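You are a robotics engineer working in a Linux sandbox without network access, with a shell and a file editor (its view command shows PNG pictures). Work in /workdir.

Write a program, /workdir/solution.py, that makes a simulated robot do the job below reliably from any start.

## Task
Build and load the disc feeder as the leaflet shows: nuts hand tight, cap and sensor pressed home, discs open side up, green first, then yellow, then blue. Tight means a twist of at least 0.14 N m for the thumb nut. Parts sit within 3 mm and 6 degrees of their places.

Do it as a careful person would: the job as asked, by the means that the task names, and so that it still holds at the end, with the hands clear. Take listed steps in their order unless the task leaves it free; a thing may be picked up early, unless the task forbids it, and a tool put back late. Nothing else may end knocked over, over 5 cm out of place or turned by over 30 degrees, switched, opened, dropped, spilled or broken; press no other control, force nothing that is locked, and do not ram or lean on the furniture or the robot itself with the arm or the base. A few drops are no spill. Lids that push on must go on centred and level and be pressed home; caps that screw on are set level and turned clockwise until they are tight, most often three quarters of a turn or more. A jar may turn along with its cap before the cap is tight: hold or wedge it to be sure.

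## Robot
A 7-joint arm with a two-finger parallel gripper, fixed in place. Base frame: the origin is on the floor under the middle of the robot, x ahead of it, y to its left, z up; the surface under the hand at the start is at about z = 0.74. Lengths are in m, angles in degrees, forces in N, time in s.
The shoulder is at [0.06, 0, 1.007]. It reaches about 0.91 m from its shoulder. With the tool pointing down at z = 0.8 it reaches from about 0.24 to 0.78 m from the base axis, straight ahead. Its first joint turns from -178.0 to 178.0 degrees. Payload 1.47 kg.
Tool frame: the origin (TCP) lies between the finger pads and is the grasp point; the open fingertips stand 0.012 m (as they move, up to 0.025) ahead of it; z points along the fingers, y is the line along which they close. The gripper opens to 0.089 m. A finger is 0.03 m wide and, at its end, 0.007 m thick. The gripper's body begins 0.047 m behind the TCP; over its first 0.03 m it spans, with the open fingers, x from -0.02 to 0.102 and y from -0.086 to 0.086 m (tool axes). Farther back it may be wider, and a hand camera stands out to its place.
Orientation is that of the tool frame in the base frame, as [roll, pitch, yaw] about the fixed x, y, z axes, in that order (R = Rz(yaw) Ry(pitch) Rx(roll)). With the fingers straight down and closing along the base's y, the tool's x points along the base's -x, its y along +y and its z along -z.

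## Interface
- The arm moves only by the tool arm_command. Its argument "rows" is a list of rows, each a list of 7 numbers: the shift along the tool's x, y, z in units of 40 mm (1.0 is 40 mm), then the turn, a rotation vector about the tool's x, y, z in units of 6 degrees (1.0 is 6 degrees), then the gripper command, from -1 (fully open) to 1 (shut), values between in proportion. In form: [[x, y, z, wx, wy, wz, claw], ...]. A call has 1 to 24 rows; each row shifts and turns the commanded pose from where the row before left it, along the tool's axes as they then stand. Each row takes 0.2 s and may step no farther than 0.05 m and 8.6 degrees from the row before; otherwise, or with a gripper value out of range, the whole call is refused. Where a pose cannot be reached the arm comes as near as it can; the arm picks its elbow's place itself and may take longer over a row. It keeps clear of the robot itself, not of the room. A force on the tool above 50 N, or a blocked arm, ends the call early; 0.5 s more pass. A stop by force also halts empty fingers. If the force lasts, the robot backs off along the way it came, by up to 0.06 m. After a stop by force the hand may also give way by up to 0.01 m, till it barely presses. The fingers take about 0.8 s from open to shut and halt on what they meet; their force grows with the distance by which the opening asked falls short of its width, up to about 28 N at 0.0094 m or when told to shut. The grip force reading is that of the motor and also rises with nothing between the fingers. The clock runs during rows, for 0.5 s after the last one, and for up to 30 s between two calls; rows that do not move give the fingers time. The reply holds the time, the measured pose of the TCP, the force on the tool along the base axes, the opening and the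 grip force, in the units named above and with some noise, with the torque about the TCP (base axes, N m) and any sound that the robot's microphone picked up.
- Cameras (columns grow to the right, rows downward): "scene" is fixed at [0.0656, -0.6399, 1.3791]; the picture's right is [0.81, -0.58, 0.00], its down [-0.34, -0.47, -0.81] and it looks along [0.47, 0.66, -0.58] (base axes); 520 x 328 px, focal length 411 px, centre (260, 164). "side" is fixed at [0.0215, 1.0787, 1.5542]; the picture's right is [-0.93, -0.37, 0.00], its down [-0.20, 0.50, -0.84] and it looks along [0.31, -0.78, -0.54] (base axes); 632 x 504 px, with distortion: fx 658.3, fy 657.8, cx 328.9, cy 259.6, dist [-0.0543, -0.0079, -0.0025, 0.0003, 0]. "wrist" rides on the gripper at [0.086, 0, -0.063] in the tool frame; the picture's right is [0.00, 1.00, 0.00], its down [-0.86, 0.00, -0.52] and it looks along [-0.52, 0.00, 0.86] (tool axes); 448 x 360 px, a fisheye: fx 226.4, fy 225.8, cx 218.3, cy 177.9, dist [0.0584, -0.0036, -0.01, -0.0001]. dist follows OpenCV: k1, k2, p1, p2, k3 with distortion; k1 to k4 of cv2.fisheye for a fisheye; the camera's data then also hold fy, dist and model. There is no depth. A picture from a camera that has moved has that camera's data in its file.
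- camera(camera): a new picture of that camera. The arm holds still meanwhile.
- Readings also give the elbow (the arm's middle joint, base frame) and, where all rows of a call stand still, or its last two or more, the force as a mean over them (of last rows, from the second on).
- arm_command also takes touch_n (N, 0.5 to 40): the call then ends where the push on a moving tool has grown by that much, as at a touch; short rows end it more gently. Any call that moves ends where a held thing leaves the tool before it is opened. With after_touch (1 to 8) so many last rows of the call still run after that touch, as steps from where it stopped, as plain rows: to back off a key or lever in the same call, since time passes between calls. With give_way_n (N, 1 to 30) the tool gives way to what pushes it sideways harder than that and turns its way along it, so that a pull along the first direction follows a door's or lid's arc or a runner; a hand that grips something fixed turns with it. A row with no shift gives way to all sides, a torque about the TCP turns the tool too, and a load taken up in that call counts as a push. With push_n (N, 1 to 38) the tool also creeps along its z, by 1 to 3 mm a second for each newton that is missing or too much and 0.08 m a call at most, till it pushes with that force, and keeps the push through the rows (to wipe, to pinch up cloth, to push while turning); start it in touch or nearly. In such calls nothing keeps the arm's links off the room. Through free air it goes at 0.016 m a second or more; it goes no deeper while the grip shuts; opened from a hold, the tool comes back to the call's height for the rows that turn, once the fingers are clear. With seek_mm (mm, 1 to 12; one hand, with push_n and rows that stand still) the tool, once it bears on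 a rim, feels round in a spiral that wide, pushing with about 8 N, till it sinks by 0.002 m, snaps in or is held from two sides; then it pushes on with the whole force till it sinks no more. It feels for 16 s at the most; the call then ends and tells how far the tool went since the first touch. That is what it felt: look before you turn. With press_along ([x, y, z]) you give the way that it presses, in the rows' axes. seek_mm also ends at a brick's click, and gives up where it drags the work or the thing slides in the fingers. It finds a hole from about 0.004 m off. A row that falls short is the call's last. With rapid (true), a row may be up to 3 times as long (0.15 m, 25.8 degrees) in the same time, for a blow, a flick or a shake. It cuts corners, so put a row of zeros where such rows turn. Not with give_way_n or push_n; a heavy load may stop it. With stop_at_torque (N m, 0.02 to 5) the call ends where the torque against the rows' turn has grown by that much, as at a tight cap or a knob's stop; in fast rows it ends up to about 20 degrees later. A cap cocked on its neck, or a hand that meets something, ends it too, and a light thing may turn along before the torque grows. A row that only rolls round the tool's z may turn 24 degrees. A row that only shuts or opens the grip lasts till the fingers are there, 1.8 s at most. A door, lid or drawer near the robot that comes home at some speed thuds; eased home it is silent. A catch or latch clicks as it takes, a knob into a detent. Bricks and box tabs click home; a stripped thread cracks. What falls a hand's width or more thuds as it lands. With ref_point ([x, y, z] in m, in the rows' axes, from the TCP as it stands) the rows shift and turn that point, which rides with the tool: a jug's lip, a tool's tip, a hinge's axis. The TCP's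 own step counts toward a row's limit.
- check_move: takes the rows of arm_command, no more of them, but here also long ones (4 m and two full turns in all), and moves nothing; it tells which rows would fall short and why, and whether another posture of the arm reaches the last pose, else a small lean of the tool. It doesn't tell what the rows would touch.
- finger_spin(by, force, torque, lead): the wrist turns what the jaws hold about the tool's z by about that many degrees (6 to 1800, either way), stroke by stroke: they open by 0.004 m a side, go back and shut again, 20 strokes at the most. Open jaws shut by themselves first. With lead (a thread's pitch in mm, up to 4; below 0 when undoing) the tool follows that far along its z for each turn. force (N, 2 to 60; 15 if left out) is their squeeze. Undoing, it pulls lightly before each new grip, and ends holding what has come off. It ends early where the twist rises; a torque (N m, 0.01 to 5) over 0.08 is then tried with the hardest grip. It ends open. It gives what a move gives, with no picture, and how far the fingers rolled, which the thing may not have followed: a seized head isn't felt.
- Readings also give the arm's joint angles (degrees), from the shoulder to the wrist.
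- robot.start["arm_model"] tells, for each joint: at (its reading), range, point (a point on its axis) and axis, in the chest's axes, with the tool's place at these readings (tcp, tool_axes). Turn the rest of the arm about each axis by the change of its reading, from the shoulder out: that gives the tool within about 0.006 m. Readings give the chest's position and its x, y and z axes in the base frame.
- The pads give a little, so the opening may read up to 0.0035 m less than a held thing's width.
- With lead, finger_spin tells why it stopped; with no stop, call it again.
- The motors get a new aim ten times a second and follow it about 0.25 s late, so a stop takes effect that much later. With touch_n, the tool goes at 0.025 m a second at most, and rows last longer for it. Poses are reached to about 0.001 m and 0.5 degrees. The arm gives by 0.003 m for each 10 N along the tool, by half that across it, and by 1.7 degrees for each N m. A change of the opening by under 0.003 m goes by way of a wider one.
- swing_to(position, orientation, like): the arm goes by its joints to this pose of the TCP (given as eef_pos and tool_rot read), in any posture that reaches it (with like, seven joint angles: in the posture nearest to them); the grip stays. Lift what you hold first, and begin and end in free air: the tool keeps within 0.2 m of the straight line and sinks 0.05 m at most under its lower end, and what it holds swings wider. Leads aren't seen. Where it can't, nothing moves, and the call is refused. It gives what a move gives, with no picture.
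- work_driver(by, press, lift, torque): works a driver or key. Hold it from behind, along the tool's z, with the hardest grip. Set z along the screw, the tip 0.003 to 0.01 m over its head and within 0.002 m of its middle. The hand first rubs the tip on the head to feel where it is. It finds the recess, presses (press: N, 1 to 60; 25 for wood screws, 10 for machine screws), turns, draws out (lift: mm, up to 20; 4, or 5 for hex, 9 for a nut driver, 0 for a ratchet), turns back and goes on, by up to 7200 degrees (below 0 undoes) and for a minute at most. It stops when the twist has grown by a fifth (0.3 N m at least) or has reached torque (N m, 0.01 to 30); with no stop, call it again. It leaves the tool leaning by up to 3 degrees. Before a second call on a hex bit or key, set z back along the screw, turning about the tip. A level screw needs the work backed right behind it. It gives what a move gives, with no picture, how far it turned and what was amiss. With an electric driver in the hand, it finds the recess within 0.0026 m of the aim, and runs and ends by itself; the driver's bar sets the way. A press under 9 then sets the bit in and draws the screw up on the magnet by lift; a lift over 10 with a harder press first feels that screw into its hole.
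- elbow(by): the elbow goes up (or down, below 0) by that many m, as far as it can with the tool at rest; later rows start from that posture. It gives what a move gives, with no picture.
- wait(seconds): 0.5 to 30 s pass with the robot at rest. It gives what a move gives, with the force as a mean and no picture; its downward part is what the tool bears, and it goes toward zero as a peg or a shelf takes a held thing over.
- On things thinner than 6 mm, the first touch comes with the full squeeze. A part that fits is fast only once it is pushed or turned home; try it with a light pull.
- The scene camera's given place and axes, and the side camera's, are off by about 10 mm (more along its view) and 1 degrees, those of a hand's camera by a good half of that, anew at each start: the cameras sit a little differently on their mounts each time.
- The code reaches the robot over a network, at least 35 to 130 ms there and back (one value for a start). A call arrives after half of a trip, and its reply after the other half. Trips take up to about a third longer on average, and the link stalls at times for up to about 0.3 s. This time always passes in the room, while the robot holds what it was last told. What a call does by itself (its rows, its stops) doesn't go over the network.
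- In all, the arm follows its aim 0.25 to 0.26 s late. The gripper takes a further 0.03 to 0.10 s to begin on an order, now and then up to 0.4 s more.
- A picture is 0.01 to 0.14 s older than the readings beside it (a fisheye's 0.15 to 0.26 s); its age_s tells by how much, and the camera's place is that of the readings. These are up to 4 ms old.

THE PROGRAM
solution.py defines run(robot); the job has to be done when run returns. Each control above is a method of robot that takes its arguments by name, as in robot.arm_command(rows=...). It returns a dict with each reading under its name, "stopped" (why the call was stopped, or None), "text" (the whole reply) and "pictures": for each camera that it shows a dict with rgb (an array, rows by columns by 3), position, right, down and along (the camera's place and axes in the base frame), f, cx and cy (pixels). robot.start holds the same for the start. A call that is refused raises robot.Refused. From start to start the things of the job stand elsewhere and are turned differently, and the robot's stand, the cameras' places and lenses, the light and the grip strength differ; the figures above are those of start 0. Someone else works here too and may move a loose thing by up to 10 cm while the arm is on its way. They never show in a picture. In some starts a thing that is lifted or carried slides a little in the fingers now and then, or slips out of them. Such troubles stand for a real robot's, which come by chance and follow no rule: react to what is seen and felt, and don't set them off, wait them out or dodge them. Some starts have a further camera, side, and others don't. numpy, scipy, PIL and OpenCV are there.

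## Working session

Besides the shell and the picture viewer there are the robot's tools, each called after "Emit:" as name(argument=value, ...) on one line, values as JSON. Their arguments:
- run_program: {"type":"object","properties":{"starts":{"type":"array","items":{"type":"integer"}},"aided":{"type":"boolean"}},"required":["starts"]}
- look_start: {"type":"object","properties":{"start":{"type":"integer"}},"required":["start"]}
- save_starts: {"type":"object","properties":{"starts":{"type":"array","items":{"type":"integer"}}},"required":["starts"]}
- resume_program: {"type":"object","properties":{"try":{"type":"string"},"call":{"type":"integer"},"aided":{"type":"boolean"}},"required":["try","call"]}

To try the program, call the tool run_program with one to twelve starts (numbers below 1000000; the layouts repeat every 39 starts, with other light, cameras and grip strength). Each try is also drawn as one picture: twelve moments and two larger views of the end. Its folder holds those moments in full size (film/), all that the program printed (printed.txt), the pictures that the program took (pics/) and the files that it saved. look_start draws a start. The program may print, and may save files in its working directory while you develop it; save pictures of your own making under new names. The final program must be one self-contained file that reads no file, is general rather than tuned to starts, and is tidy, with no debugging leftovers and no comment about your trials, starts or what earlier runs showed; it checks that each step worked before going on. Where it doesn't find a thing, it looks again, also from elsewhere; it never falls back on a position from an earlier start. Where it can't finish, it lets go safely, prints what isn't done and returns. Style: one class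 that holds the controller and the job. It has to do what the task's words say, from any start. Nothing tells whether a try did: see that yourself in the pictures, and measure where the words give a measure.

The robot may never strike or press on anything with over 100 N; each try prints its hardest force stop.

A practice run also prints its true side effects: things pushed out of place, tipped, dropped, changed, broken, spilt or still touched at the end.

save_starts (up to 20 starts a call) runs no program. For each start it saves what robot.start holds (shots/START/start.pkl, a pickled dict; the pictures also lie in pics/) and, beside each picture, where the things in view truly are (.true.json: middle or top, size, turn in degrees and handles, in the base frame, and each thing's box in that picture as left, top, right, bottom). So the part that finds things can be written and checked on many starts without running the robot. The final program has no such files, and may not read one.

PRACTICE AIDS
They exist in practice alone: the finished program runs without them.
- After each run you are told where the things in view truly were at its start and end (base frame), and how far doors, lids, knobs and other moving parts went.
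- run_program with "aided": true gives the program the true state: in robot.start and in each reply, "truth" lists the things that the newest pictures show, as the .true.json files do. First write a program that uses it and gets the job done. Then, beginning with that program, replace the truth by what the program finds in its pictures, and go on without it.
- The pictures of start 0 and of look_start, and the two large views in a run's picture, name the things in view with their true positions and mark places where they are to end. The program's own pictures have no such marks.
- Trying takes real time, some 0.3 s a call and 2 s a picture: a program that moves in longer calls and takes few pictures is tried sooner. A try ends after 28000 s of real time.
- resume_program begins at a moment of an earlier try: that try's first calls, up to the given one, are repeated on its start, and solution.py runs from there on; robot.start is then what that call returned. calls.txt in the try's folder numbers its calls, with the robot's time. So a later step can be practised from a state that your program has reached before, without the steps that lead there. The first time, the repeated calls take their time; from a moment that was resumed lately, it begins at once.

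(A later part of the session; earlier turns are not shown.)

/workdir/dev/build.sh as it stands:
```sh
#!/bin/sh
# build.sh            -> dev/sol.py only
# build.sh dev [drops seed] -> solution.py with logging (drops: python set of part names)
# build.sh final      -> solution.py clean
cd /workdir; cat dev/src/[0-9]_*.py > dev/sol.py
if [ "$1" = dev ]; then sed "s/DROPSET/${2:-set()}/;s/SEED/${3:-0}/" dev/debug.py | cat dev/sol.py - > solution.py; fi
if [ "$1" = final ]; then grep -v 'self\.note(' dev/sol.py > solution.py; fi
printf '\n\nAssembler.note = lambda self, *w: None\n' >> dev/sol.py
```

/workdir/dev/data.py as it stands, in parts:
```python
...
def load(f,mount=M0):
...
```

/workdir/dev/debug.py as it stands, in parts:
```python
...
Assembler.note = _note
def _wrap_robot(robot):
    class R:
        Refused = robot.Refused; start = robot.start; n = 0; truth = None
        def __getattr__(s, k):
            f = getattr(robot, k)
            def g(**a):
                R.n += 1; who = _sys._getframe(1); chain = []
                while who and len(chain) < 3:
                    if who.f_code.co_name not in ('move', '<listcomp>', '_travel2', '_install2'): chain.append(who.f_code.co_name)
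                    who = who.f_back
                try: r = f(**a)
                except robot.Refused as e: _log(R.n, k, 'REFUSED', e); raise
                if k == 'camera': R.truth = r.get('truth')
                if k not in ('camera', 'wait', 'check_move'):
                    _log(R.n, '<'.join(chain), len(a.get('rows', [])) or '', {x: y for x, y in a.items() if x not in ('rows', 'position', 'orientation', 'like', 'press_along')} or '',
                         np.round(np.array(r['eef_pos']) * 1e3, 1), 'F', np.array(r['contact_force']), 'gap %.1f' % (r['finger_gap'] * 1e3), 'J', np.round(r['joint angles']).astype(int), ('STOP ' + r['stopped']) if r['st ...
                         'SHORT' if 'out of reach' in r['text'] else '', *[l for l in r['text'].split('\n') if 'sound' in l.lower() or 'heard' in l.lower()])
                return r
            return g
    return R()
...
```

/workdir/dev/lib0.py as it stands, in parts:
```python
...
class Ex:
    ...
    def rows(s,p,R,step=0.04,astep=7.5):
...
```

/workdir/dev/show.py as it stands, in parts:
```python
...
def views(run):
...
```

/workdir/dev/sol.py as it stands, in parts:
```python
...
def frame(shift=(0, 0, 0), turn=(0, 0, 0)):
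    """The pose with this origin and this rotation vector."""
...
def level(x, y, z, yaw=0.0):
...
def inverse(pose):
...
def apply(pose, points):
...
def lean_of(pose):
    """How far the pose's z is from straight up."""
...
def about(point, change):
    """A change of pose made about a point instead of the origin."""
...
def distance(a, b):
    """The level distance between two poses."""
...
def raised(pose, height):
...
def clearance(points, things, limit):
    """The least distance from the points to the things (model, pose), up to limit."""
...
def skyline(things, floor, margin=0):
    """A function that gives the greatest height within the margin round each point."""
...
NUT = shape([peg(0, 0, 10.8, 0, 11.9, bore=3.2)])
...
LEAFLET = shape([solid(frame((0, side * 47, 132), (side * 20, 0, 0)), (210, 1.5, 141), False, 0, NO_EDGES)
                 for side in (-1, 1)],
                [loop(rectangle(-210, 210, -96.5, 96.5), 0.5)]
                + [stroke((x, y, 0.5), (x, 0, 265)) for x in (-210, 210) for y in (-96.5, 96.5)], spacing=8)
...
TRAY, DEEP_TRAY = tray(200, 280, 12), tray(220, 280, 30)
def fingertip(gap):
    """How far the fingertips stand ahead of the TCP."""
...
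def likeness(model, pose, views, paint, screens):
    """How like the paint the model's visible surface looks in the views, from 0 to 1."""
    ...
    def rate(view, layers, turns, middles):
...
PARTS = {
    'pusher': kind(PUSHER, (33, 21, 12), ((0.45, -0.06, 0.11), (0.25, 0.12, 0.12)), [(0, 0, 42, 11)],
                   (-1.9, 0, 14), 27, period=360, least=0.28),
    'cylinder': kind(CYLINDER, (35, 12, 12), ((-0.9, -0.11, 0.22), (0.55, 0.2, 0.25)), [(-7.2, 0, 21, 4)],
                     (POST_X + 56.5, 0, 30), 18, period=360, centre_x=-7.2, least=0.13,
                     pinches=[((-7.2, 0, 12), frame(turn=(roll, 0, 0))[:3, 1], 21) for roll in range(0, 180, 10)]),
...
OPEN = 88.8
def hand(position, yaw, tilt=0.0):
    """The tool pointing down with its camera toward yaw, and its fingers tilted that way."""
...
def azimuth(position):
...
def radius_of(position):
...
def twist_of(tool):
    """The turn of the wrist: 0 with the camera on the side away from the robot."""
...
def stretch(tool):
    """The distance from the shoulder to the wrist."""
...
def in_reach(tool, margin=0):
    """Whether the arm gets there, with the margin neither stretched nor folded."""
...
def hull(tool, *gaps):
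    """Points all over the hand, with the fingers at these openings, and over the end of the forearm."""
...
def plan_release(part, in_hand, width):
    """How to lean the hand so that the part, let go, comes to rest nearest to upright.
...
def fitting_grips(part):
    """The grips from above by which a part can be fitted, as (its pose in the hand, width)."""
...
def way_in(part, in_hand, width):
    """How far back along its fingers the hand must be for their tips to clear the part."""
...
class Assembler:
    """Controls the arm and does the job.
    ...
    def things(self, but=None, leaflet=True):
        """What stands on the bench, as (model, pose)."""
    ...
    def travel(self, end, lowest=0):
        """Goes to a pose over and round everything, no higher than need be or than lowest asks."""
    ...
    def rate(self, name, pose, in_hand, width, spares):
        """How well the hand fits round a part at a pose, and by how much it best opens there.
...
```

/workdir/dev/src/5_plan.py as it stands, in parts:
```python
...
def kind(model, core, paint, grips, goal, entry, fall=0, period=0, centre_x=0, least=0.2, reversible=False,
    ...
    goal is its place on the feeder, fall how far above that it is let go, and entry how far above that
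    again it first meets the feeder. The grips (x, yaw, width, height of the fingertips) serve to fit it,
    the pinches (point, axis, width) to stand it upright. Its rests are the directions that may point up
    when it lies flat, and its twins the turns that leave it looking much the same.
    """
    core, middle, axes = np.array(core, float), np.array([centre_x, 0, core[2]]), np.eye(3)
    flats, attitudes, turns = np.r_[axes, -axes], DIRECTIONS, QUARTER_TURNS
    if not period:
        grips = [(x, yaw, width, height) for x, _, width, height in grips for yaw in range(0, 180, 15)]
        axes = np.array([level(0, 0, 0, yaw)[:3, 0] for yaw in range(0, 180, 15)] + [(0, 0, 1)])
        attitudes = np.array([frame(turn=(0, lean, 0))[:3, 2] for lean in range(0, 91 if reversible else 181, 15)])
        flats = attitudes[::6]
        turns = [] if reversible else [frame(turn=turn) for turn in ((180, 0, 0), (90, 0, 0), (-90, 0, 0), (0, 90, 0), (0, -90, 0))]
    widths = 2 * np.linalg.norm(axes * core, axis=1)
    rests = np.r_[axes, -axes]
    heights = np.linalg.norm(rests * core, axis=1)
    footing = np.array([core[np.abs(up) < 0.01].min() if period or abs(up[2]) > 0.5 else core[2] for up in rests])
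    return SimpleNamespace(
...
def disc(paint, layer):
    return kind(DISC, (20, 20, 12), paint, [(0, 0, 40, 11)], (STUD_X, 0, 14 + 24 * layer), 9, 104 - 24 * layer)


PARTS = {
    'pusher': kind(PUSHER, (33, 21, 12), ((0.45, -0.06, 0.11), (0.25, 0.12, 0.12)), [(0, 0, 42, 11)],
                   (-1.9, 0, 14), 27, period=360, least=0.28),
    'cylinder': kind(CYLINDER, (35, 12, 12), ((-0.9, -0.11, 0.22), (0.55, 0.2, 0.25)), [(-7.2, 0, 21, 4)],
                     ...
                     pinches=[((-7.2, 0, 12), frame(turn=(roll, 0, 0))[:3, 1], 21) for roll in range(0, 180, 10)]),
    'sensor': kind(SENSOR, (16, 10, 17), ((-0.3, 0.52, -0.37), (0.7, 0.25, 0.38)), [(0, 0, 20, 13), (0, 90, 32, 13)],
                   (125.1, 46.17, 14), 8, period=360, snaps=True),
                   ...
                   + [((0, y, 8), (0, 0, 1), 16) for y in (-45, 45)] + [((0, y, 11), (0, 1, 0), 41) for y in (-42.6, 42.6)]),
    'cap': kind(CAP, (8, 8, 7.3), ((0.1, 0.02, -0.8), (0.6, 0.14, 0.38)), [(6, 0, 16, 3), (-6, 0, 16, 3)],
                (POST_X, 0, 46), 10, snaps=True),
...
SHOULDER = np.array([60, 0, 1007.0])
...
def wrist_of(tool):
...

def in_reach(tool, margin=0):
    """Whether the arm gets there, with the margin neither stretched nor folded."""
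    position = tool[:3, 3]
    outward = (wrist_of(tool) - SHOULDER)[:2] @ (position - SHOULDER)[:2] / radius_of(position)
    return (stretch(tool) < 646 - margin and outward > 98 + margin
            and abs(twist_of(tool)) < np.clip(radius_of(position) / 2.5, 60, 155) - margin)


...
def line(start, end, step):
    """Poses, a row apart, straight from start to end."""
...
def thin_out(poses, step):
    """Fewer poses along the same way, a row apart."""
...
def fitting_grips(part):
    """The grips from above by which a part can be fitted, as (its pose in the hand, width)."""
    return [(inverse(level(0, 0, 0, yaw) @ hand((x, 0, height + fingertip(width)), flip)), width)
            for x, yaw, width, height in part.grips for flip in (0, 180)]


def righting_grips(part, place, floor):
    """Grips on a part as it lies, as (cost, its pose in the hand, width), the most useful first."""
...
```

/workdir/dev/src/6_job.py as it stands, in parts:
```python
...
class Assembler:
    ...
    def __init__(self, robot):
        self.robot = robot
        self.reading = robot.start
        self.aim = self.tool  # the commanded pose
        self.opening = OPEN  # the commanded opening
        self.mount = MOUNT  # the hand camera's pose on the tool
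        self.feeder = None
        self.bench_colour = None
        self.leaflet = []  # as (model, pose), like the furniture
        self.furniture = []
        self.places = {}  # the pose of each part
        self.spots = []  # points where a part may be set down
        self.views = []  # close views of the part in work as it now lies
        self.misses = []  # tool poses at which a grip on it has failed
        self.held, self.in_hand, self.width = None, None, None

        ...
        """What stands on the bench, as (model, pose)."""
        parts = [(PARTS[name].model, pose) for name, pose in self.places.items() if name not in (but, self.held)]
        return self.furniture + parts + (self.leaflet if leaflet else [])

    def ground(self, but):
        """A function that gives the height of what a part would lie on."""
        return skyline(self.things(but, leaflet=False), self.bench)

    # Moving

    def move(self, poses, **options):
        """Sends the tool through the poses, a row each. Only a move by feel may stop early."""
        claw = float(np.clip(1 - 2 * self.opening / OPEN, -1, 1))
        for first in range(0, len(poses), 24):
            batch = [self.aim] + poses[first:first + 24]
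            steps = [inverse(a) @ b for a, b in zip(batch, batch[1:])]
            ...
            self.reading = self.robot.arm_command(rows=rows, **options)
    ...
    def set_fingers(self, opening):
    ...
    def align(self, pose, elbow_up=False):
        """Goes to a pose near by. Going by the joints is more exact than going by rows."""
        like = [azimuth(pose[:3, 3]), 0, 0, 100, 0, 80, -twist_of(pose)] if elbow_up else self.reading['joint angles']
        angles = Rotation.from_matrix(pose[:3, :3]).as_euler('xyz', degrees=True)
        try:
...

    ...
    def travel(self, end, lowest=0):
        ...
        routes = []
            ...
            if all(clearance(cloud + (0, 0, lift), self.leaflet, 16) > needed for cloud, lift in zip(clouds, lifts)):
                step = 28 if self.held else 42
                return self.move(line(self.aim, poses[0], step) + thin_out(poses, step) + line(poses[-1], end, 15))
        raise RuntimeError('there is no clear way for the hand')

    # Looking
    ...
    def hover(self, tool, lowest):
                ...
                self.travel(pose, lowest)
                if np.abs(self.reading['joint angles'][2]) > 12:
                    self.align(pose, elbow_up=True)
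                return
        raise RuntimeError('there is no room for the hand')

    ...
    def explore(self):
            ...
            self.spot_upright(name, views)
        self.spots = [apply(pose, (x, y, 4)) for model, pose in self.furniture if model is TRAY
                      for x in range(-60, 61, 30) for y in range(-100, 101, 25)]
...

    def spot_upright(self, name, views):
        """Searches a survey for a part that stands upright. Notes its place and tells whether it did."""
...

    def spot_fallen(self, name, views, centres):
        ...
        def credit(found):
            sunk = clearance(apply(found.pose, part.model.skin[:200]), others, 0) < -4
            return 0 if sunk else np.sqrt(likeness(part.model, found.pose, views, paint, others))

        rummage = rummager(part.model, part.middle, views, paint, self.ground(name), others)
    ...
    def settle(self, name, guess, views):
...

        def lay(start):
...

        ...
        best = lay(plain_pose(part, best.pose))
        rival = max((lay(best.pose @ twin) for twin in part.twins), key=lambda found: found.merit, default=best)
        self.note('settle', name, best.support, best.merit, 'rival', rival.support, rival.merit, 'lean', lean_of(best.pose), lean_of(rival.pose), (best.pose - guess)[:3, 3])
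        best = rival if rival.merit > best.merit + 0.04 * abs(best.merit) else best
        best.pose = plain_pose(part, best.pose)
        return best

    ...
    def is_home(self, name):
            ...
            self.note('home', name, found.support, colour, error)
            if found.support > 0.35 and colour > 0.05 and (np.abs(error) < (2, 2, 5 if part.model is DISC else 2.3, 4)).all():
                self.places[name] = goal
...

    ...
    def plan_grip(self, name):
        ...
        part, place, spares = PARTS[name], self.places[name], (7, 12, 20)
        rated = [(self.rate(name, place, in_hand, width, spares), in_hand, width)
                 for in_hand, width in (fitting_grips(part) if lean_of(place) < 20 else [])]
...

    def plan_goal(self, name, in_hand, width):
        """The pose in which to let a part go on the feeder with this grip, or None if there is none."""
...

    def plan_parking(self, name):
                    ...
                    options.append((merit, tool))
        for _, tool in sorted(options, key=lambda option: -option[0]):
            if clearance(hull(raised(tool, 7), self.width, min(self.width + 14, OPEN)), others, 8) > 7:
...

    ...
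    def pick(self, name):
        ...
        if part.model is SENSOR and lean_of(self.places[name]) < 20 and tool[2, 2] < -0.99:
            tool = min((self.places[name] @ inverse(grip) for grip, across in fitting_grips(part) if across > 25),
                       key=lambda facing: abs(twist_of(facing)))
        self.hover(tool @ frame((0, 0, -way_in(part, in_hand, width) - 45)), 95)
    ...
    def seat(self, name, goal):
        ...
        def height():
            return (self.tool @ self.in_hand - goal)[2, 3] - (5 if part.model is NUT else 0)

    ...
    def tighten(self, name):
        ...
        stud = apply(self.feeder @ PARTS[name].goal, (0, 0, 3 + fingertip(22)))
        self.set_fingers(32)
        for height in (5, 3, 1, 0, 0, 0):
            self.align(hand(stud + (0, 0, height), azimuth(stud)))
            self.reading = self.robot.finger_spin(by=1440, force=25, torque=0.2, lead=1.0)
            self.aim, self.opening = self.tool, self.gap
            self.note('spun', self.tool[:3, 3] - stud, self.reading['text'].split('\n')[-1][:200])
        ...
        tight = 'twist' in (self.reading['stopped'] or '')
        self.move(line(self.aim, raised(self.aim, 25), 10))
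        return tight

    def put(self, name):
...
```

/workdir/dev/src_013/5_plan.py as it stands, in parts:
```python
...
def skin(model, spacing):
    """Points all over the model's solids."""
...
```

```bash
cd /workdir && cat > dev/replay.py <<'EOF'
from show import *
import sol
def state(R,k):
    r=R[k];A=Assembler(SimpleNamespace(start=dict(eef_pos=[.45,0,1.0],tool_rot=[180,0,0],finger_gap=.0888)))
    T=r['view'].tool;A.reading=dict(eef_pos=T[:3,3]/1e3,tool_rot=Rotation.from_matrix(T[:3,:3]).as_euler('xyz',degrees=True),finger_gap=r['view'].gap/1e3);A.aim=T
    A.feeder=r['feeder'];A.bench_colour=r['bench'];A.places=dict(r['places']);A.held,A.in_hand,A.width=r['held'],r['in_hand'],r['width']
    A.leaflet=[f for f in r['furniture'] if f[0] is LEAFLET];A.furniture=[f for f in r['furniture'] if f[0] is not LEAFLET]
    A.spots=[apply(pose,(x,y,4)) for model,pose in A.furniture if model is TRAY for x in range(-60,61,30) for y in range(-100,101,25)]
    A.spots+=[p[:3,3] for p in R[14]['places'].values()]
    A.note=lambda *w: print('  #',*w)
    return A
EOF
cd dev && python3 - <<'EOF'
from replay import *
R=views('016_start3');A=state(R,15);n='pusher';p=PARTS[n]
print(A.feeder[:3,3],[(m is TRAY,q[:3,3]) for m,q in A.furniture])
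for ih,w in fitting_grips(p):
    t=A.places[n]@inverse(ih);print(twist_of(t),A.rate(n,A.places[n],ih,w,(7,12,20)))
    g=A.feeder@p.goal;t=g@inverse(ih);print(' goal',twist_of(t),in_reach(t),A.rate(n,g,ih,w,(9,)),clearance(hull(t,w,w+9),A.things(but=n),9),clearance(hull(t,w+9),[(p.model,g)],9))
A=state(R,16);c,rel=plan_release(p,A.in_hand,A.width);print(c,rel, A.in_hand)
h=skyline(A.things(),A.bench);print([(s.round(),h(s),radius_of(s)) for s in A.spots[::9]])
EOF
cd /workdir; cat dev/sol.py > solution.py; cat >> solution.py <<'EOF'
def run(robot):
    A=Assembler(robot);A.feeder=level(450,0,740)
    def J(t): print(t,np.round(A.reading['joint angles']).astype(int),(A.tool-A.aim)[:3,3].round(1),A.reading['time_s'],A.reading['stopped'])
    def E():
        A.reading=robot.elbow(by=0.3);J('   elbow')
    J('start');E();print(A.reading['text'][-300:])
    for p,tw,ti in (((450,0,950),0,0),((300,200,900),-90,0),((400,-200,900),100,0),((260,0,850),0,0),((330,100,880),0,50),((500,0,900),90,0),((800,100,850),30,45),((450,0,900),-60,0),((750,-200,850),-40,40),((450,0,900),0,0)):
        try: A.travel(hand(p,azimuth(p)+tw,ti))
        except LookupError as e: print(e)
        J('%s %d %d'%(p,tw,ti));E()
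EOF
```

```text
[429.84 451.26 739.89] [(False, array([429.84, 451.26, 739.89])), (False, array([ 10.17, 793.83, 739.22])), (True, array([209.62, 634.1 , 739.2 ])), (True, array([634.76, 241.81, 739.81]))]
-27.83785928999498 None
 goal -95.8540254739205 True (np.float64(1.6848658175358686), 9) 3.999999999999887 4.699999999999886
152.16214071000502 None
 goal 84.1459745260795 True (np.float64(2.075134182463902), 9) 3.999999999999887 4.699999999999886
0.002186820939183848 [[ 1.    0.    0.   -5.04]
 [ 0.   -1.   -0.    0.  ]
 [ 0.    0.   -1.   22.33]
 [ 0.    0.    0.    1.  ]] [[ 0.    1.    0.    5.03]
 [ 1.    0.    0.    0.  ]
 [ 0.    0.   -1.   22.33]
 [ 0.    0.    0.    1.  ]]
[(array([ 96., 608., 743.]), np.float32(743.4782), np.float64(609.0132458067234)), (array([117., 586., 743.]), np.float32(743.4788), np.float64(589.0859941381866)), (array([138., 565., 743.]), np.float32(743.474), np.float64(570.04165059298)), (array([158., 543., 743.]), np.float32(743.4746), np.float64(551.9716100770228)), (array([179., 522., 743.]), np.float32(743.48065), np.float64(534.9746099120322)), (array([520., 220., 743.]), np.float32(743.3638), np.float64(510.0831170614728)), (array([540., 198., 744.]), np.float32(743.58997), np.float64(519.239849975351)), (array([560., 175., 744.]), np.float32(743.7769), np.float64(529.9388412501193)), (array([580., 153., 744.]), np.float32(743.9905), np.float64(542.0887817511355)), (array([600., 130., 744.]), np.float32(744.1915), np.float64(555.5944899899191)), (array([188., 443., 740.]), np.float32(739.8857), np.float64(461.5303391728427)), (array([573., 496., 740.]), np.float32(739.8857), np.float64(713.3081352376767))]
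```

Emit:
run_program(starts=[0], aided=true)

```text
start 0: the program ran to its end; ended at 52 s after 22 calls; force stops 0; side effects: none; picture: runs/017_start0/film.png
truly, at the start (base frame, m): pusher block middle [0.323, 0.208, 0.759], turned 25.0 degrees; air cylinder middle [0.463, 0.369, 0.761], turned 82.0 degrees; magazine bridge middle [0.309, 0.017, 0.748], turned -19.0 degrees; magazine tube middle [0.409, -0.274, 0.784], turned 112.0 degrees; test disc middle [0.605, 0.03, 0.752], turned -84.0 degrees; test disc middle [0.357, 0.125, 0.752], turned 89.0 degrees; test disc middle [0.599, 0.109, 0.752], turned -145.0 degrees; light sensor middle [0.435, -0.197, 0.761], turned -83.0 degrees; thumb nut middle [0.708, -0.183, 0.746], turned 17.0 degrees; thumb nut middle [0.271, -0.2, 0.746], turned -77.0 degrees; pivot cap middle [0.31, 0.116, 0.748], turned -128.0 degrees; leaflet middle [0.768, 0.163, 0.873], turned -96.0 degrees; kitting tray middle [0.448, 0.365, 0.746], turned -95.0 degrees; kitting tray middle [0.448, -0.22, 0.746], turned -90.0 degrees
truly, at the end (base frame, m): pusher block middle [0.323, 0.208, 0.759], turned 25.0 degrees; air cylinder middle [0.463, 0.369, 0.761], turned 82.0 degrees; magazine bridge middle [0.309, 0.017, 0.748], turned -19.0 degrees; magazine tube middle [0.409, -0.274, 0.784], turned 112.0 degrees; test disc middle [0.605, 0.03, 0.752], turned -84.0 degrees; test disc middle [0.357, 0.125, 0.752], turned 89.0 degrees; test disc middle [0.599, 0.109, 0.752], turned -145.0 degrees; light sensor middle [0.435, -0.197, 0.761], turned -83.0 degrees; thumb nut middle [0.708, -0.183, 0.746], turned 17.0 degrees; thumb nut middle [0.271, -0.2, 0.746], turned -77.0 degrees; pivot cap middle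 [0.31, 0.116, 0.748], turned -128.0 degrees; kitting tray middle [0.448, -0.22, 0.746], turned -90.0 degrees; leaflet middle [0.771, 0.163, 0.873], turned -96.0 degrees; kitting tray middle [0.448, 0.365, 0.746], turned -95.0 degrees
start [  86  -32  -59  123  -28   77 -142] [0. 0. 0.] 0.0 None
   elbow [  64  -20  -43  124  -14   72 -153] [ 0.   0.1 -0.4] 1.2 None
-0.01, 0.0]
finger_gap: 0.0888
grasp_force: 0.1
joint angles: [63.6, -19.9, -43.1, 123.7, -14.2, 71.6, -153.2]
elbow: [0.0649, -0.0739, 1.297]
out of reach, approached as far as the arm can: row 1
chest position: [0.0001, 0.0001, 1.007]
chest axes: [[1.0, 0.0, 0.0], [0.0, 1.0, 0.0], [0.0, 0.0, 1.0]]
(450, 0, 950) 0 0 [ 29 -16 -27 134  -8  60   6] [-0.6 -0.4  0.6] 8.8 None
   elbow [ 29 -16 -27 134  -8  60   6] [-0.4 -0.4  0.7] 9.8 None
(300, 200, 900) -90 0 [ 35 -27   4 154   2  53  88] [-0.4 -1.8  1.6] 12.6 None
   elbow [ 35 -27   4 154   2  53  88] [-0.5 -1.9  1.4] 13.5 None
(400, -200, 900) 100 0 [ 42 -27 -68 137 -30  57 -77] [-0.7 -1.5  2.1] 18.2 None
   elbow [  7 -12 -37 138  -9  51 -93] [-0.4 -1.5  2.2] 19.7 None
(260, 0, 850) 0 0 [  0 -53   1 177   1  56   0] [1.6 0.7 1.5] 23.3 None
   elbow [  0 -53   1 177   1  56   0] [1.8 0.6 1.5] 24.2 None
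(330, 100, 880) 0 50 [  28  -47  -42  179 -130    6   94] [ 8.2 -1.1 -0.8] 27.9 None
   elbow [  23  -41  -21  173 -154    0  136] [ 8.6 -1.3 -0.6] 29.5 None
the arm fell short
(500, 0, 900) 90 0 [  39   45  -65   92 -138  -72   57] [0. 0. 0.] 33.9 None
   elbow [  15   32  -22   89 -168  -64   80] [0.1 0.  0. ] 35.4 None
the arm fell short
(800, 100, 850) 30 45 [  -2   70  -22   26 -135  -78  105] [0. 0. 0.] 37.7 None
   elbow [  -2   70  -22   26 -135  -78  105] [ 0.5 -0.5 -0.3] 38.9 None
(450, 0, 900) -60 0 [  55   76 -102  115 -108  -95  175] [ 3.3 -0.6 -2.4] 44.2 None
   elbow [  54   76 -102  115 -108  -95  175] [ 3.2 -1.  -2.5] 45.1 None
the arm fell short
(750, -200, 850) -40 40 [  53   77 -103  113 -107  -95  176] [0. 0. 0.] 46.3 None
   elbow [  54   77 -103  113 -107  -95  176] [-0.1  0.2  0. ] 47.2 None
(450, 0, 900) 0 0 [  57   55  -91  113 -123  -78  127] [-0.4 -0.8 -0.6] 50.4 None
   elbow [  26   20  -32  107 -168  -57  168] [ 0.5 -0.8 -0.5] 52.2 None
```

```bash
cd /workdir/dev && grep "leaflet\|spot" ../runs/016_start3/log.txt; python3 - <<'EOF'
from replay import *
R=views('016_start3');A=state(R,15);n='pusher';p=PARTS[n]
ih,w=fitting_grips(p)[0];t=A.places[n]@inverse(ih)
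print([(round(clearance(hull(t,w,w+9),[q],30),1),q[1][:3,3].round()) for q in A.things(but=n)])
print(clearance(hull(t,w+9),[(p.model,A.places[n])],9), way_in(p,ih,w), in_reach(t), stretch(t))
print(hull(t,w,w+9)[:,2].min(), hull(t,w,w+9)[:,2].max())
EOF
```

```text
  # leaflet 0.48 [-10.08 278.38   0.07]
  # leaflet 0.47 [-10.41 277.78   0.08]
  # spot pusher [0.7  0.14 0.08]
  # spot cylinder [0.27 0.06 0.1 ]
  # spot sensor [0.71 0.19]
  # spot bridge [0.64]
  # spot cap [0.4]
  # spot green disc [0.45]
  # spot yellow disc [0.51]
  # spot blue disc [0.44]
  # spot first nut [0.49 0.51 0.08]
  # spot second nut [0.49 0.08]
  # spot tube [0.21 0.07 0.05]
[(30, array([430., 451., 740.])), (30, array([ 10., 794., 739.])), (np.float64(-0.8), array([210., 634., 739.])), (30, array([635., 242., 740.])), (30, array([188., 617., 743.])), (30, array([393., 282., 740.])), (30, array([639., 304., 744.])), (30, array([322., 331., 740.])), (30, array([499., 559., 740.])), (30, array([289., 647., 743.])), (np.float64(29.6), array([101., 463., 740.])), (30, array([493., 100., 740.])), (30, array([573., 496., 740.])), (30, array([588., 156., 744.])), (30, array([619., 655., 740.]))]
4.699999999999971 35.5 True 385.48142094385975
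750.7808855728158 1195.5251307522296
```

```bash
cd /workdir/dev && python3 - <<'EOF'
from replay import *
R=views('016_start3');n='pusher';part=p=PARTS[n]
self=A=state(R,16);others=A.things()
release, height_at = plan_release(part, self.in_hand, self.width)[1], skyline(others, self.bench)
size = np.linalg.norm(apply(release @ self.in_hand, part.corners)[:, :2], axis=1).max()
radii = np.arange(0, size + 50, 3)
rings = np.array([apply(level(0, 0, 0, angle), radii[:, None] * (1, 0, 0)) for angle in range(0, 360, 6)])
print(size,rings.shape)
for spot in self.spots[::6]:
    uneven = (np.abs(height_at(spot + rings) - spot[2]) > 2.5).any(0)
    free = np.r_[radii[uneven], radii[-1]][0] - size
    tool = level(*spot, azimuth(spot)) @ release
    print(spot.round(),free,in_reach(tool,8),clearance(hull(raised(tool, 7), self.width, min(self.width + 14, OPEN)), others, 8))
print(np.sort(height_at(A.spots[30]+rings).ravel())[::100])
EOF
```

```text
39.0086713852821 (60, 30, 3)
[ 96. 608. 743.] -6.008671385282099 True 1.3236936456464719
[204. 712. 743.] -6.008671385282099 False 1.3807839677997436
[171. 638. 743.] -39.0086713852821 True -3.8655808822579205
[138. 565. 743.] -6.008671385282099 True 1.3268639202648274
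[246. 669. 743.] -12.0086713852821 True -2.261080618217811
[212. 595. 743.] -39.0086713852821 True -3.3065809697014954
[179. 522. 743.] -6.008671385282099 True 1.3260786677557235
[287. 626. 743.] -36.0086713852821 True 1.4205774842415622
[576. 270. 743.] -33.0086713852821 True 1.6658935786309712
[540. 198. 744.] -6.008671385282099 True -1.84579664792167
[652. 298. 744.] -33.0086713852821 True -2.9558197253338676
[616. 225. 744.] -27.0086713852821 True -2.8072673131915735
[580. 153. 744.] -27.0086713852821 True -1.8734940014406156
[692. 253. 744.] 5.991328614717901 True -1.6069314010574125
[656. 180. 744.] -6.008671385282099 True 1.1766597717457898
[188. 443. 740.] -18.0086713852821 True 8
[289. 647. 743.] -39.0086713852821 True 5.07306447219575
[739.89 743.09 743.14 743.17 743.2  743.22 743.24 743.26 743.31 743.33 743.36 743.39 743.43 743.48 757.46 758.35 763.44 767.53]
```

```bash
cd /workdir/dev && python3 - <<'EOF'
import pickle
d=pickle.load(open('../shots/0/start.pkl','rb'));print(d['arm_model'])
EOF
python3 - <<'EOF'
p='/workdir/dev/src/5_plan.py';s=open(p).read()
s=s.replace('''def in_reach(tool, margin=0):''','''def posture(tool):
    """About the joint angles that reach a pose with the elbow up."""
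    wrist = wrist_of(tool)
    span = min(np.linalg.norm(wrist - SHOULDER), 648)
    upper = 79.8 - np.degrees(np.arcsin((wrist - SHOULDER)[2] / span) + np.arccos((span - 34700 / span) / 595.4))
    elbow = 203 - np.degrees(np.arccos((211966 - span ** 2) / 209104))
    tilt = np.degrees(np.arctan2(tool[:3, 2] @ level(0, 0, 0, azimuth(wrist))[:3, 0], -tool[2, 2]))
    return np.array([azimuth(wrist), upper, 0, elbow, 0, 180 - upper - elbow - tilt, -twist_of(tool)])


def in_reach(tool, margin=0):''')
s=s.replace('''    """The grips from above by which a part can be fitted, as (its pose in the hand, width)."""
    return [(inverse(level(0, 0, 0, yaw) @ hand((x, 0, height + fingertip(width)), flip)), width)
            for x, yaw, width, height in part.grips for flip in (0, 180)]''','''    """The grips from above by which a part can be fitted, as (cost, its pose in the hand, width)."""
    return [(4 * rank, inverse(level(0, 0, 0, yaw + turn) @ hand((x, 0, height + fingertip(width)), flip)), width)
            for rank, (x, yaw, width, height) in enumerate(part.grips) for flip in (0, 180)
            for turn in ((0,) if part.period else range(0, 360 - 180 * (x == 0), 15))]''')
s=s.replace("""        grips = [(x, yaw, width, height) for x, _, width, height in grips for yaw in range(0, 180, 15)]
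""","")
s=s.replace("[(6, 0, 16, 3), (-6, 0, 16, 3)]","[(6, 0, 16, 3)]")
s=s.replace("paint, [(0, 0, 40, 11)]","paint, [(0, 0, 40, 11), (0, 0, 40, 14.5)]")
s=s.replace("[(0, 0, 42, 11)],\n                  ","\n                   [(0, 0, 42, 11), (0, 0, 42, 14.5), (15, 0, 42, 12), (-15, 0, 42, 12)],")
s=s.replace("[(0, 0, 20, 13), (0, 90, 32, 13)]","[(0, 90, 32, 14), (0, 0, 20, 14)]")
open(p,'w').write(s)

p='/workdir/dev/src/6_job.py';s=open(p).read()
s=s.replace('''        """Goes to a pose near by. Going by the joints is more exact than going by rows."""
        like = [azimuth(pose[:3, 3]), 0, 0, 100, 0, 80, -twist_of(pose)] if elbow_up else self.reading['joint angles']
''','''        """Goes to a pose near by. Going by the joints is more exact than going by rows."""
        like = posture(pose) if elbow_up else self.reading['joint angles']
''')
s=s.replace('''                step = 28 if self.held else 42
                return self.move(line(self.aim, poses[0], step) + thin_out(poses, step) + line(poses[-1], end, 15))
        raise RuntimeError('there is no clear way for the hand')
''','''                return self.follow(poses, end)
        raise RuntimeError('there is no clear way for the hand')

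    def follow(self, poses, end):
        """Rises to a way, follows it and comes down. Where the wrist is near straight, rows might flip it over."""
        step = 28 if self.held else 42
        rise, across, descent = line(self.aim, poses[0], step), thin_out(poses, step), line(poses[-1], end, 15)
        if min(posture(pose)[5] for pose in rise + across + descent) > 15:
            return self.move(rise + across + descent)
        self.move(rise)
        for pose in across[:-1][1::2] + across[-1:] + descent[:-1][3::4] + [end]:
            self.align(pose, elbow_up=True)
''')
s=s.replace('''                if np.abs(self.reading['joint angles'][2]) > 12:
                    self.align(pose, elbow_up=True)
''','''                if np.abs(self.reading['joint angles'] - posture(pose)).max() > 15:
                    self.align(pose, elbow_up=True)
''')
a=s.index("        rated = [(self.rate(name, place, in_hand, width, spares), in_hand, width)");b=s.index("    def plan_goal")
s=s[:a]+'''        for fitting in (True, False)[lean_of(place) > 20:]:
            best, choice = -np.inf, None
            for cost, in_hand, width in fitting_grips(part) if fitting else righting_grips(part, place, self.bench):
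                rating = self.rate(name, place, in_hand, width, spares) if 20 - cost > best else None
                if rating and 2 * rating[0] - cost > best:
                    if not fitting or self.plan_goal(name, in_hand, width) is not None:
                        best, choice = 2 * rating[0] - cost, (in_hand, width, rating[1])
            if choice:
                return choice
        raise RuntimeError(f'the hand has no room to grip the {name}')

'''+s[b:]
a=s.index("        release, height_at = plan_release");b=s.index("        for _, tool in sorted(options, key=lambda option: -option[0]):")
s=s[:a]+'''        release, options = plan_release(part, self.in_hand, self.width)[1], []
        height_at, *skylines = (skyline(others, self.bench, margin) for margin in (0, 9, 21, 36))
        for spot in apply(self.feeder, list(product(range(-420, 421, 20), range(-160, 201, 20), [0]))):
            spot[2] = height_at(spot)
            for twist in (0, -35, 35, -70, 70) if 270 < radius_of(spot) < 660 and spot[2] < self.bench + 6 else ():
                tool = level(*spot, azimuth(spot) + twist) @ release
                footprint = apply(tool @ self.in_hand, part.corners)
                room = sum(top_near(footprint).max() < spot[2] + 2.5 for top_near in skylines)
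                if room and in_reach(tool, 8) and in_reach(raised(tool, 70), 8):
                    options.append((8 * room + 8 * (spot[2] > self.bench + 2) - distance(tool, self.aim) / 30
                                    - abs(twist) / 15 - abs(radius_of(spot) - 470) / 25, tool))
'''+s[b:]
s=s.replace("""        self.spots = []  # points where a part may be set down
""","")
a=s.index("        self.spots = [apply(pose");b=s.index("    def spot_upright")
s=s[:a]+"\n"+s[b:]
s=s.replace("""            tool = min((self.places[name] @ inverse(grip) for grip, across in fitting_grips(part) if across > 25),
""","""            tool = min((self.places[name] @ inverse(grip) for _, grip, _ in fitting_grips(part)[:2]),
""")
# nut: keep the roll, then unwind
s=s.replace('''        self.set_fingers(32)
        for height in (5, 3, 1, 0, 0, 0):
            self.align(hand(stud + (0, 0, height), azimuth(stud)))
''','''        self.set_fingers(32)
        self.travel(hand(stud + (0, 0, 25), azimuth(stud)))
        for height in (6, 3, 1, 0, 0, 0):
            self.align(hand(stud + (0, 0, height), azimuth(stud) + twist_of(self.aim)))
''')
s=s.replace('''        self.move(line(self.aim, raised(self.aim, 25), 10))
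        return tight
''','''        self.move(line(self.aim, raised(self.aim, 30), 10))
        self.move(line(self.aim, self.aim @ frame(turn=(0, 0, -self.reading['joint angles'][6])), 10))
        return tight
''')
s=s.replace("(5 if part.model is NUT else 0)","(5.6 if part.model is NUT else 0)")
s=s.replace("if found.support > 0.35 and colour > 0.05 and (np.abs","if found.support > 0.35 and (colour > 0.05 or not part.fall) and (np.abs")
s=s.replace('''        rival = max((lay(best.pose @ twin) for twin in part.twins), key=lambda found: found.merit, default=best)
''','''        rivals = [lay(best.pose @ twin) for twin in part.twins]
        rival = max((found for found in rivals if not self.is_sunk(name, found.pose)), key=lambda found: found.merit,
                    default=best)
''')
s=s.replace('''        best = rival if rival.merit > best.merit + 0.04 * abs(best.merit) else best
''','''        best = rival if rival.merit > best.merit + 0.04 * abs(best.merit) or self.is_sunk(name, best.pose) else best
''')
s=s.replace('''            sunk = clearance(apply(found.pose, part.model.skin[:200]), others, 0) < -4
            return 0 if sunk else np.sqrt(likeness(part.model, found.pose, views, paint, others))
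''','''            return np.sqrt(likeness(part.model, found.pose, views, paint, others)) * (not self.is_sunk(name, found.pose))
''')
s=s.replace('''    # Moving
''','''    def is_sunk(self, name, pose):
        """Whether a part at this pose would reach into the bench or into another thing."""
        points = apply(pose, PARTS[name].corners)
        return min(points[:, 2].min() - self.bench, clearance(points, self.things(but=name), 0)) < -4

    # Moving
''')
open(p,'w').write(s)

p='/workdir/dev/debug.py';s=open(p).read()
s=s.replace("def _wrap_robot(robot):",'''def _fk(M, q):
    T = np.eye(4)
    for j, a in zip(M['joints'], q):
        T = T @ about(1e3 * np.array(j['point']), frame(turn=np.array(j['axis']) * (a - j['at'])))
    return apply(T, 1e3 * np.array(M['tcp']))
def _dev(M, q0, q1):
    P = np.array([_fk(M, q0 + (q1 - q0) * t) for t in np.linspace(0, 1, 9)]); d = P - np.linspace(P[0], P[-1], 9)
    return 'dev %.0f dz %.0f' % (np.linalg.norm(d, axis=1).max(), d[:, 2].min())
def _wrap_robot(robot):''')
s=s.replace("n = 0; truth = None","n = 0; truth = None; q = np.array(robot.start['joint angles'])")
s=s.replace("""                if k not in ('camera', 'wait', 'check_move'):
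""","""                if k not in ('camera', 'wait', 'check_move'):
                    q = np.array(r['joint angles']); dev = _dev(robot.start['arm_model'], R.q, q) if k == 'swing_to' else ''; R.q = q
""").replace("'SHORT' if 'out of reach' in r['text'] else '',","'SHORT' if 'out of reach' in r['text'] else '', dev,")
open(p,'w').write(s)
EOF
sed -i '/A.spots/d' replay.py
```

```text
{'at': [85.96, -31.78, -58.76, 122.64, -27.57, 76.77, -141.73], 'range': [[-175.0, 175.0], [-116.0, 118.0], [-175.0, 175.0], [-3.0, 181.0], [-175.0, 175.0], [-95.0, 178.0], [-175.0, 175.0]], 'point': [[0.06, 0.0, 0.0], [0.06, 0.0, 0.0], [0.0491, -0.1539, 0.2491], [0.0955, -0.134, 0.2634], [0.3919, 0.0541, 0.2521], [0.3919, 0.0541, 0.2521], [0.4516, 0.1012, 0.1551]], 'axis': [[0.0, 0.0, 1.0], [-0.9975, 0.0704, 0.0], [-0.0371, -0.5254, 0.8501], [-0.4662, 0.7615, 0.4503], [0.7643, 0.603, -0.2285], [-0.6194, 0.7851, -0.0004], [0.0005, -0.0001, -1.0]], 'slides': [False, False, False, False, False, False, False], 'tcp': [0.4516, 0.1011, 0.0053], 'tool_axes': [[-1.0, 0.0, -0.0005], [0.0, 1.0, -0.0001], [0.0005, -0.0001, -1.0]]}
```

```bash
cd /workdir/dev && python3 - <<'EOF'
p='/workdir/dev/debug.py';s=open(p).read()
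s=s.replace("""    for j, a in zip(M['joints'], q):
        T = T @ about(1e3 * np.array(j['point']), frame(turn=np.array(j['axis']) * (a - j['at'])))""","""    for pt, ax, at, a in zip(M['point'], M['axis'], M['at'], q):
        T = T @ about(1e3 * np.array(pt), frame(turn=np.array(ax) * (a - at)))""")
open(p,'w').write(s)
p='/workdir/dev/src/5_plan.py';s=open(p).read()
s=s.replace("""    position = tool[:3, 3]
    outward = (wrist_of(tool) - SHOULDER)[:2] @ (position - SHOULDER)[:2] / radius_of(position)
    return (stretch(tool) < 646 - margin and outward > 98 + margin
            and abs(twist_of(tool)) < np.clip(radius_of(position) / 2.5, 60, 155) - margin)
""","""    radius, (heading, _, _, elbow, _, wrist, roll) = radius_of(tool[:3, 3]), posture(tool)
    return (stretch(tool) < 646 - margin and elbow < 178 - margin / 3 and wrist > margin - 85
            and radius_of(wrist_of(tool)) > 98 + margin and abs(heading - azimuth(tool[:3, 3])) < 60
            and abs(roll) < np.clip(radius / 2.5, 60, 155) - margin)
""")
s=s.replace("span = min(np.linalg.norm(wrist - SHOULDER), 648)","span = np.clip(np.linalg.norm(wrist - SHOULDER), 60, 648)")
open(p,'w').write(s)
EOF
./build.sh dev; cat > t_plan.py <<'EOF'
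# planner on all layouts from the true places
from replay import *
import json,time
def layout(st):
    T={}
    for f in glob.glob('/workdir/shots/%d/pics/*.true.json'%st):
        d=json.load(open(f))
        for t in (d if isinstance(d,list) else d['things']): T[(t['name'],round(t['centre'][0],2),round(t['centre'][1],2))]=t
    return list(T.values())
FE=pickle.load(open('/workdir/tmp/feed0.pkl','rb'))
if __name__=='__main__':
    print(type(FE),list(FE.items())[:2] if isinstance(FE,dict) else FE[:2])
    for st in range(39): print(st,len(layout(st)),end='; ')
EOF
python3 t_plan.py
```

```text
<class 'dict'> [(0, (np.float32(0.6733662), np.float64(0.4720000000000006), np.float64(0.06300000000000072), 270)), (1, (np.float32(0.7129447), np.float64(0.42100000000000054), np.float64(0.12300000000000078), 270))]
0 14; 1 14; 2 14; 3 12; 4 13; 5 12; 6 11; 7 12; 8 12; 9 12; 10 12; 11 12; 12 13; 13 13; 14 14; 15 12; 16 12; 17 12; 18 13; 19 11; 20 11; 21 12; 22 13; 23 12; 24 12; 25 12; 26 12; 27 13; 28 13; 29 14; 30 14; 31 12; 32 13; 33 13; 34 14; 35 12; 36 13; 37 11; 38 13; 
```

Emit:
run_program(starts=[3,6], aided=true)

```text
start 3: the program ran to its end; ended at 78 s after 47 calls; force stops 0; side effects: none; picture: runs/018_start3/film.png
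truly, at the start (base frame, m): pusher block middle [0.188, 0.443, 0.759], turned 46.0 degrees; air cylinder middle [0.189, 0.617, 0.761], turned -49.0 degrees; magazine bridge middle [0.639, 0.304, 0.752], turned -46.0 degrees; magazine tube middle [0.587, 0.156, 0.784], turned -129.0 degrees; test disc middle [0.499, 0.559, 0.752], turned -153.0 degrees; test disc middle [0.289, 0.647, 0.756], turned 37.0 degrees; test disc middle [0.102, 0.463, 0.752], turned -40.0 degrees; light sensor middle [0.393, 0.282, 0.757], turned 74.0 degrees; thumb nut middle [0.493, 0.1, 0.746], turned 179.0 degrees; thumb nut middle [0.573, 0.495, 0.746], turned -79.0 degrees; pivot cap middle [0.322, 0.33, 0.748], turned 76.0 degrees; kitting tray middle [0.635, 0.24, 0.746], turned -49.0 degrees
truly, at the end (base frame, m): pusher block middle [0.188, 0.443, 0.759], turned 46.0 degrees; air cylinder middle [0.189, 0.617, 0.761], turned -49.0 degrees; magazine bridge middle [0.639, 0.304, 0.752], turned -46.0 degrees; magazine tube middle [0.587, 0.156, 0.784], turned -129.0 degrees; test disc middle [0.499, 0.559, 0.752], turned -153.0 degrees; test disc middle [0.289, 0.647, 0.756], turned 37.0 degrees; test disc middle [0.102, 0.463, 0.752], turned -40.0 degrees; light sensor middle [0.393, 0.282, 0.757], turned 74.0 degrees; thumb nut middle [0.493, 0.1, 0.746], turned 179.0 degrees; thumb nut middle [0.573, 0.495, 0.746], turned -79.0 degrees; pivot cap middle [0.322, 0.33, 0.748], turned 76.0 degrees; kitting tray middle [0.209, 0.634, 0.746], turned -46.0 degrees; leaflet middle [0.618, 0.653, 0.873], turned -47.0 degrees; kitting tray middle [0.635, 0.24, 0.746], turned -49.0 degrees
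^
  File "solution.py", line 1576, in _install2
    if not _DROPS: return _install(self, name)
                          ~~~~~~~~^^^^^^^^^^^^
  File "solution.py", line 1481, in install
    self.pick(name)
    ~~~~~~~~~^^^^^^
  File "solution.py", line 1292, in pick
    in_hand, width, spare = self.plan_grip(name)
                            ~~~~~~~~~~~~~~^^^^^^
  File "solution.py", line 1246, in plan_grip
    for fitting in (True, False)[lean_of(place) > 20:]:
                   ~~~~~~~~~~~~~^^^^^^^^^^^^^^^^^^^^^^
TypeError: slice indices must be integers or None or have an __index__ method

start 6: the program ran to its end; ended at 82 s after 51 calls; force stops 0; side effects: none; picture: runs/018_start6/film.png
truly, at the start (base frame, m): pusher block middle [0.284, 0.216, 0.759], turned -20.0 degrees; air cylinder middle [0.231, 0.488, 0.761], turned 61.0 degrees; magazine bridge middle [0.621, 0.074, 0.752], turned -39.0 degrees; magazine tube middle [0.654, 0.262, 0.78], turned 74.0 degrees; test disc middle [0.598, 0.313, 0.752], turned 136.0 degrees; test disc middle [0.373, 0.624, 0.752], turned -2.0 degrees; test disc middle [0.169, 0.302, 0.752], turned 155.0 degrees; light sensor middle [0.71, 0.201, 0.757], turned 127.0 degrees; thumb nut middle [0.402, 0.155, 0.746], turned -71.0 degrees; thumb nut middle [0.353, 0.119, 0.746], turned 16.0 degrees; pivot cap middle [0.293, 0.46, 0.751], turned 117.0 degrees
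truly, at the end (base frame, m): pusher block middle [0.284, 0.216, 0.759], turned -20.0 degrees; air cylinder middle [0.231, 0.488, 0.761], turned 61.0 degrees; magazine bridge middle [0.621, 0.074, 0.752], turned -39.0 degrees; magazine tube middle [0.654, 0.262, 0.78], turned 74.0 degrees; test disc middle [0.598, 0.313, 0.752], turned 136.0 degrees; test disc middle [0.373, 0.624, 0.752], turned -2.0 degrees; test disc middle [0.169, 0.302, 0.752], turned 155.0 degrees; light sensor middle [0.71, 0.201, 0.757], turned 127.0 degrees; thumb nut middle [0.402, 0.155, 0.746], turned -71.0 degrees; thumb nut middle [0.353, 0.119, 0.746], turned 16.0 degrees; pivot cap middle [0.293, 0.46, 0.751], turned 117.0 degrees; kitting tray middle [0.246, 0.458, 0.746], turned -45.0 degrees; leaflet middle [0.682, 0.491, 0.873], turned -52.0 degrees; kitting tray middle [0.624, 0.011, 0.746], turned -42.0 degrees
^
  File "solution.py", line 1576, in _install2
    if not _DROPS: return _install(self, name)
                          ~~~~~~~~^^^^^^^^^^^^
  File "solution.py", line 1481, in install
    self.pick(name)
    ~~~~~~~~~^^^^^^
  File "solution.py", line 1292, in pick
    in_hand, width, spare = self.plan_grip(name)
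                            ~~~~~~~~~~~~~~^^^^^^
  File "solution.py", line 1246, in plan_grip
    for fitting in (True, False)[lean_of(place) > 20:]:
                   ~~~~~~~~~~~~~^^^^^^^^^^^^^^^^^^^^^^
TypeError: slice indices must be integers or None or have an __index__ method
```

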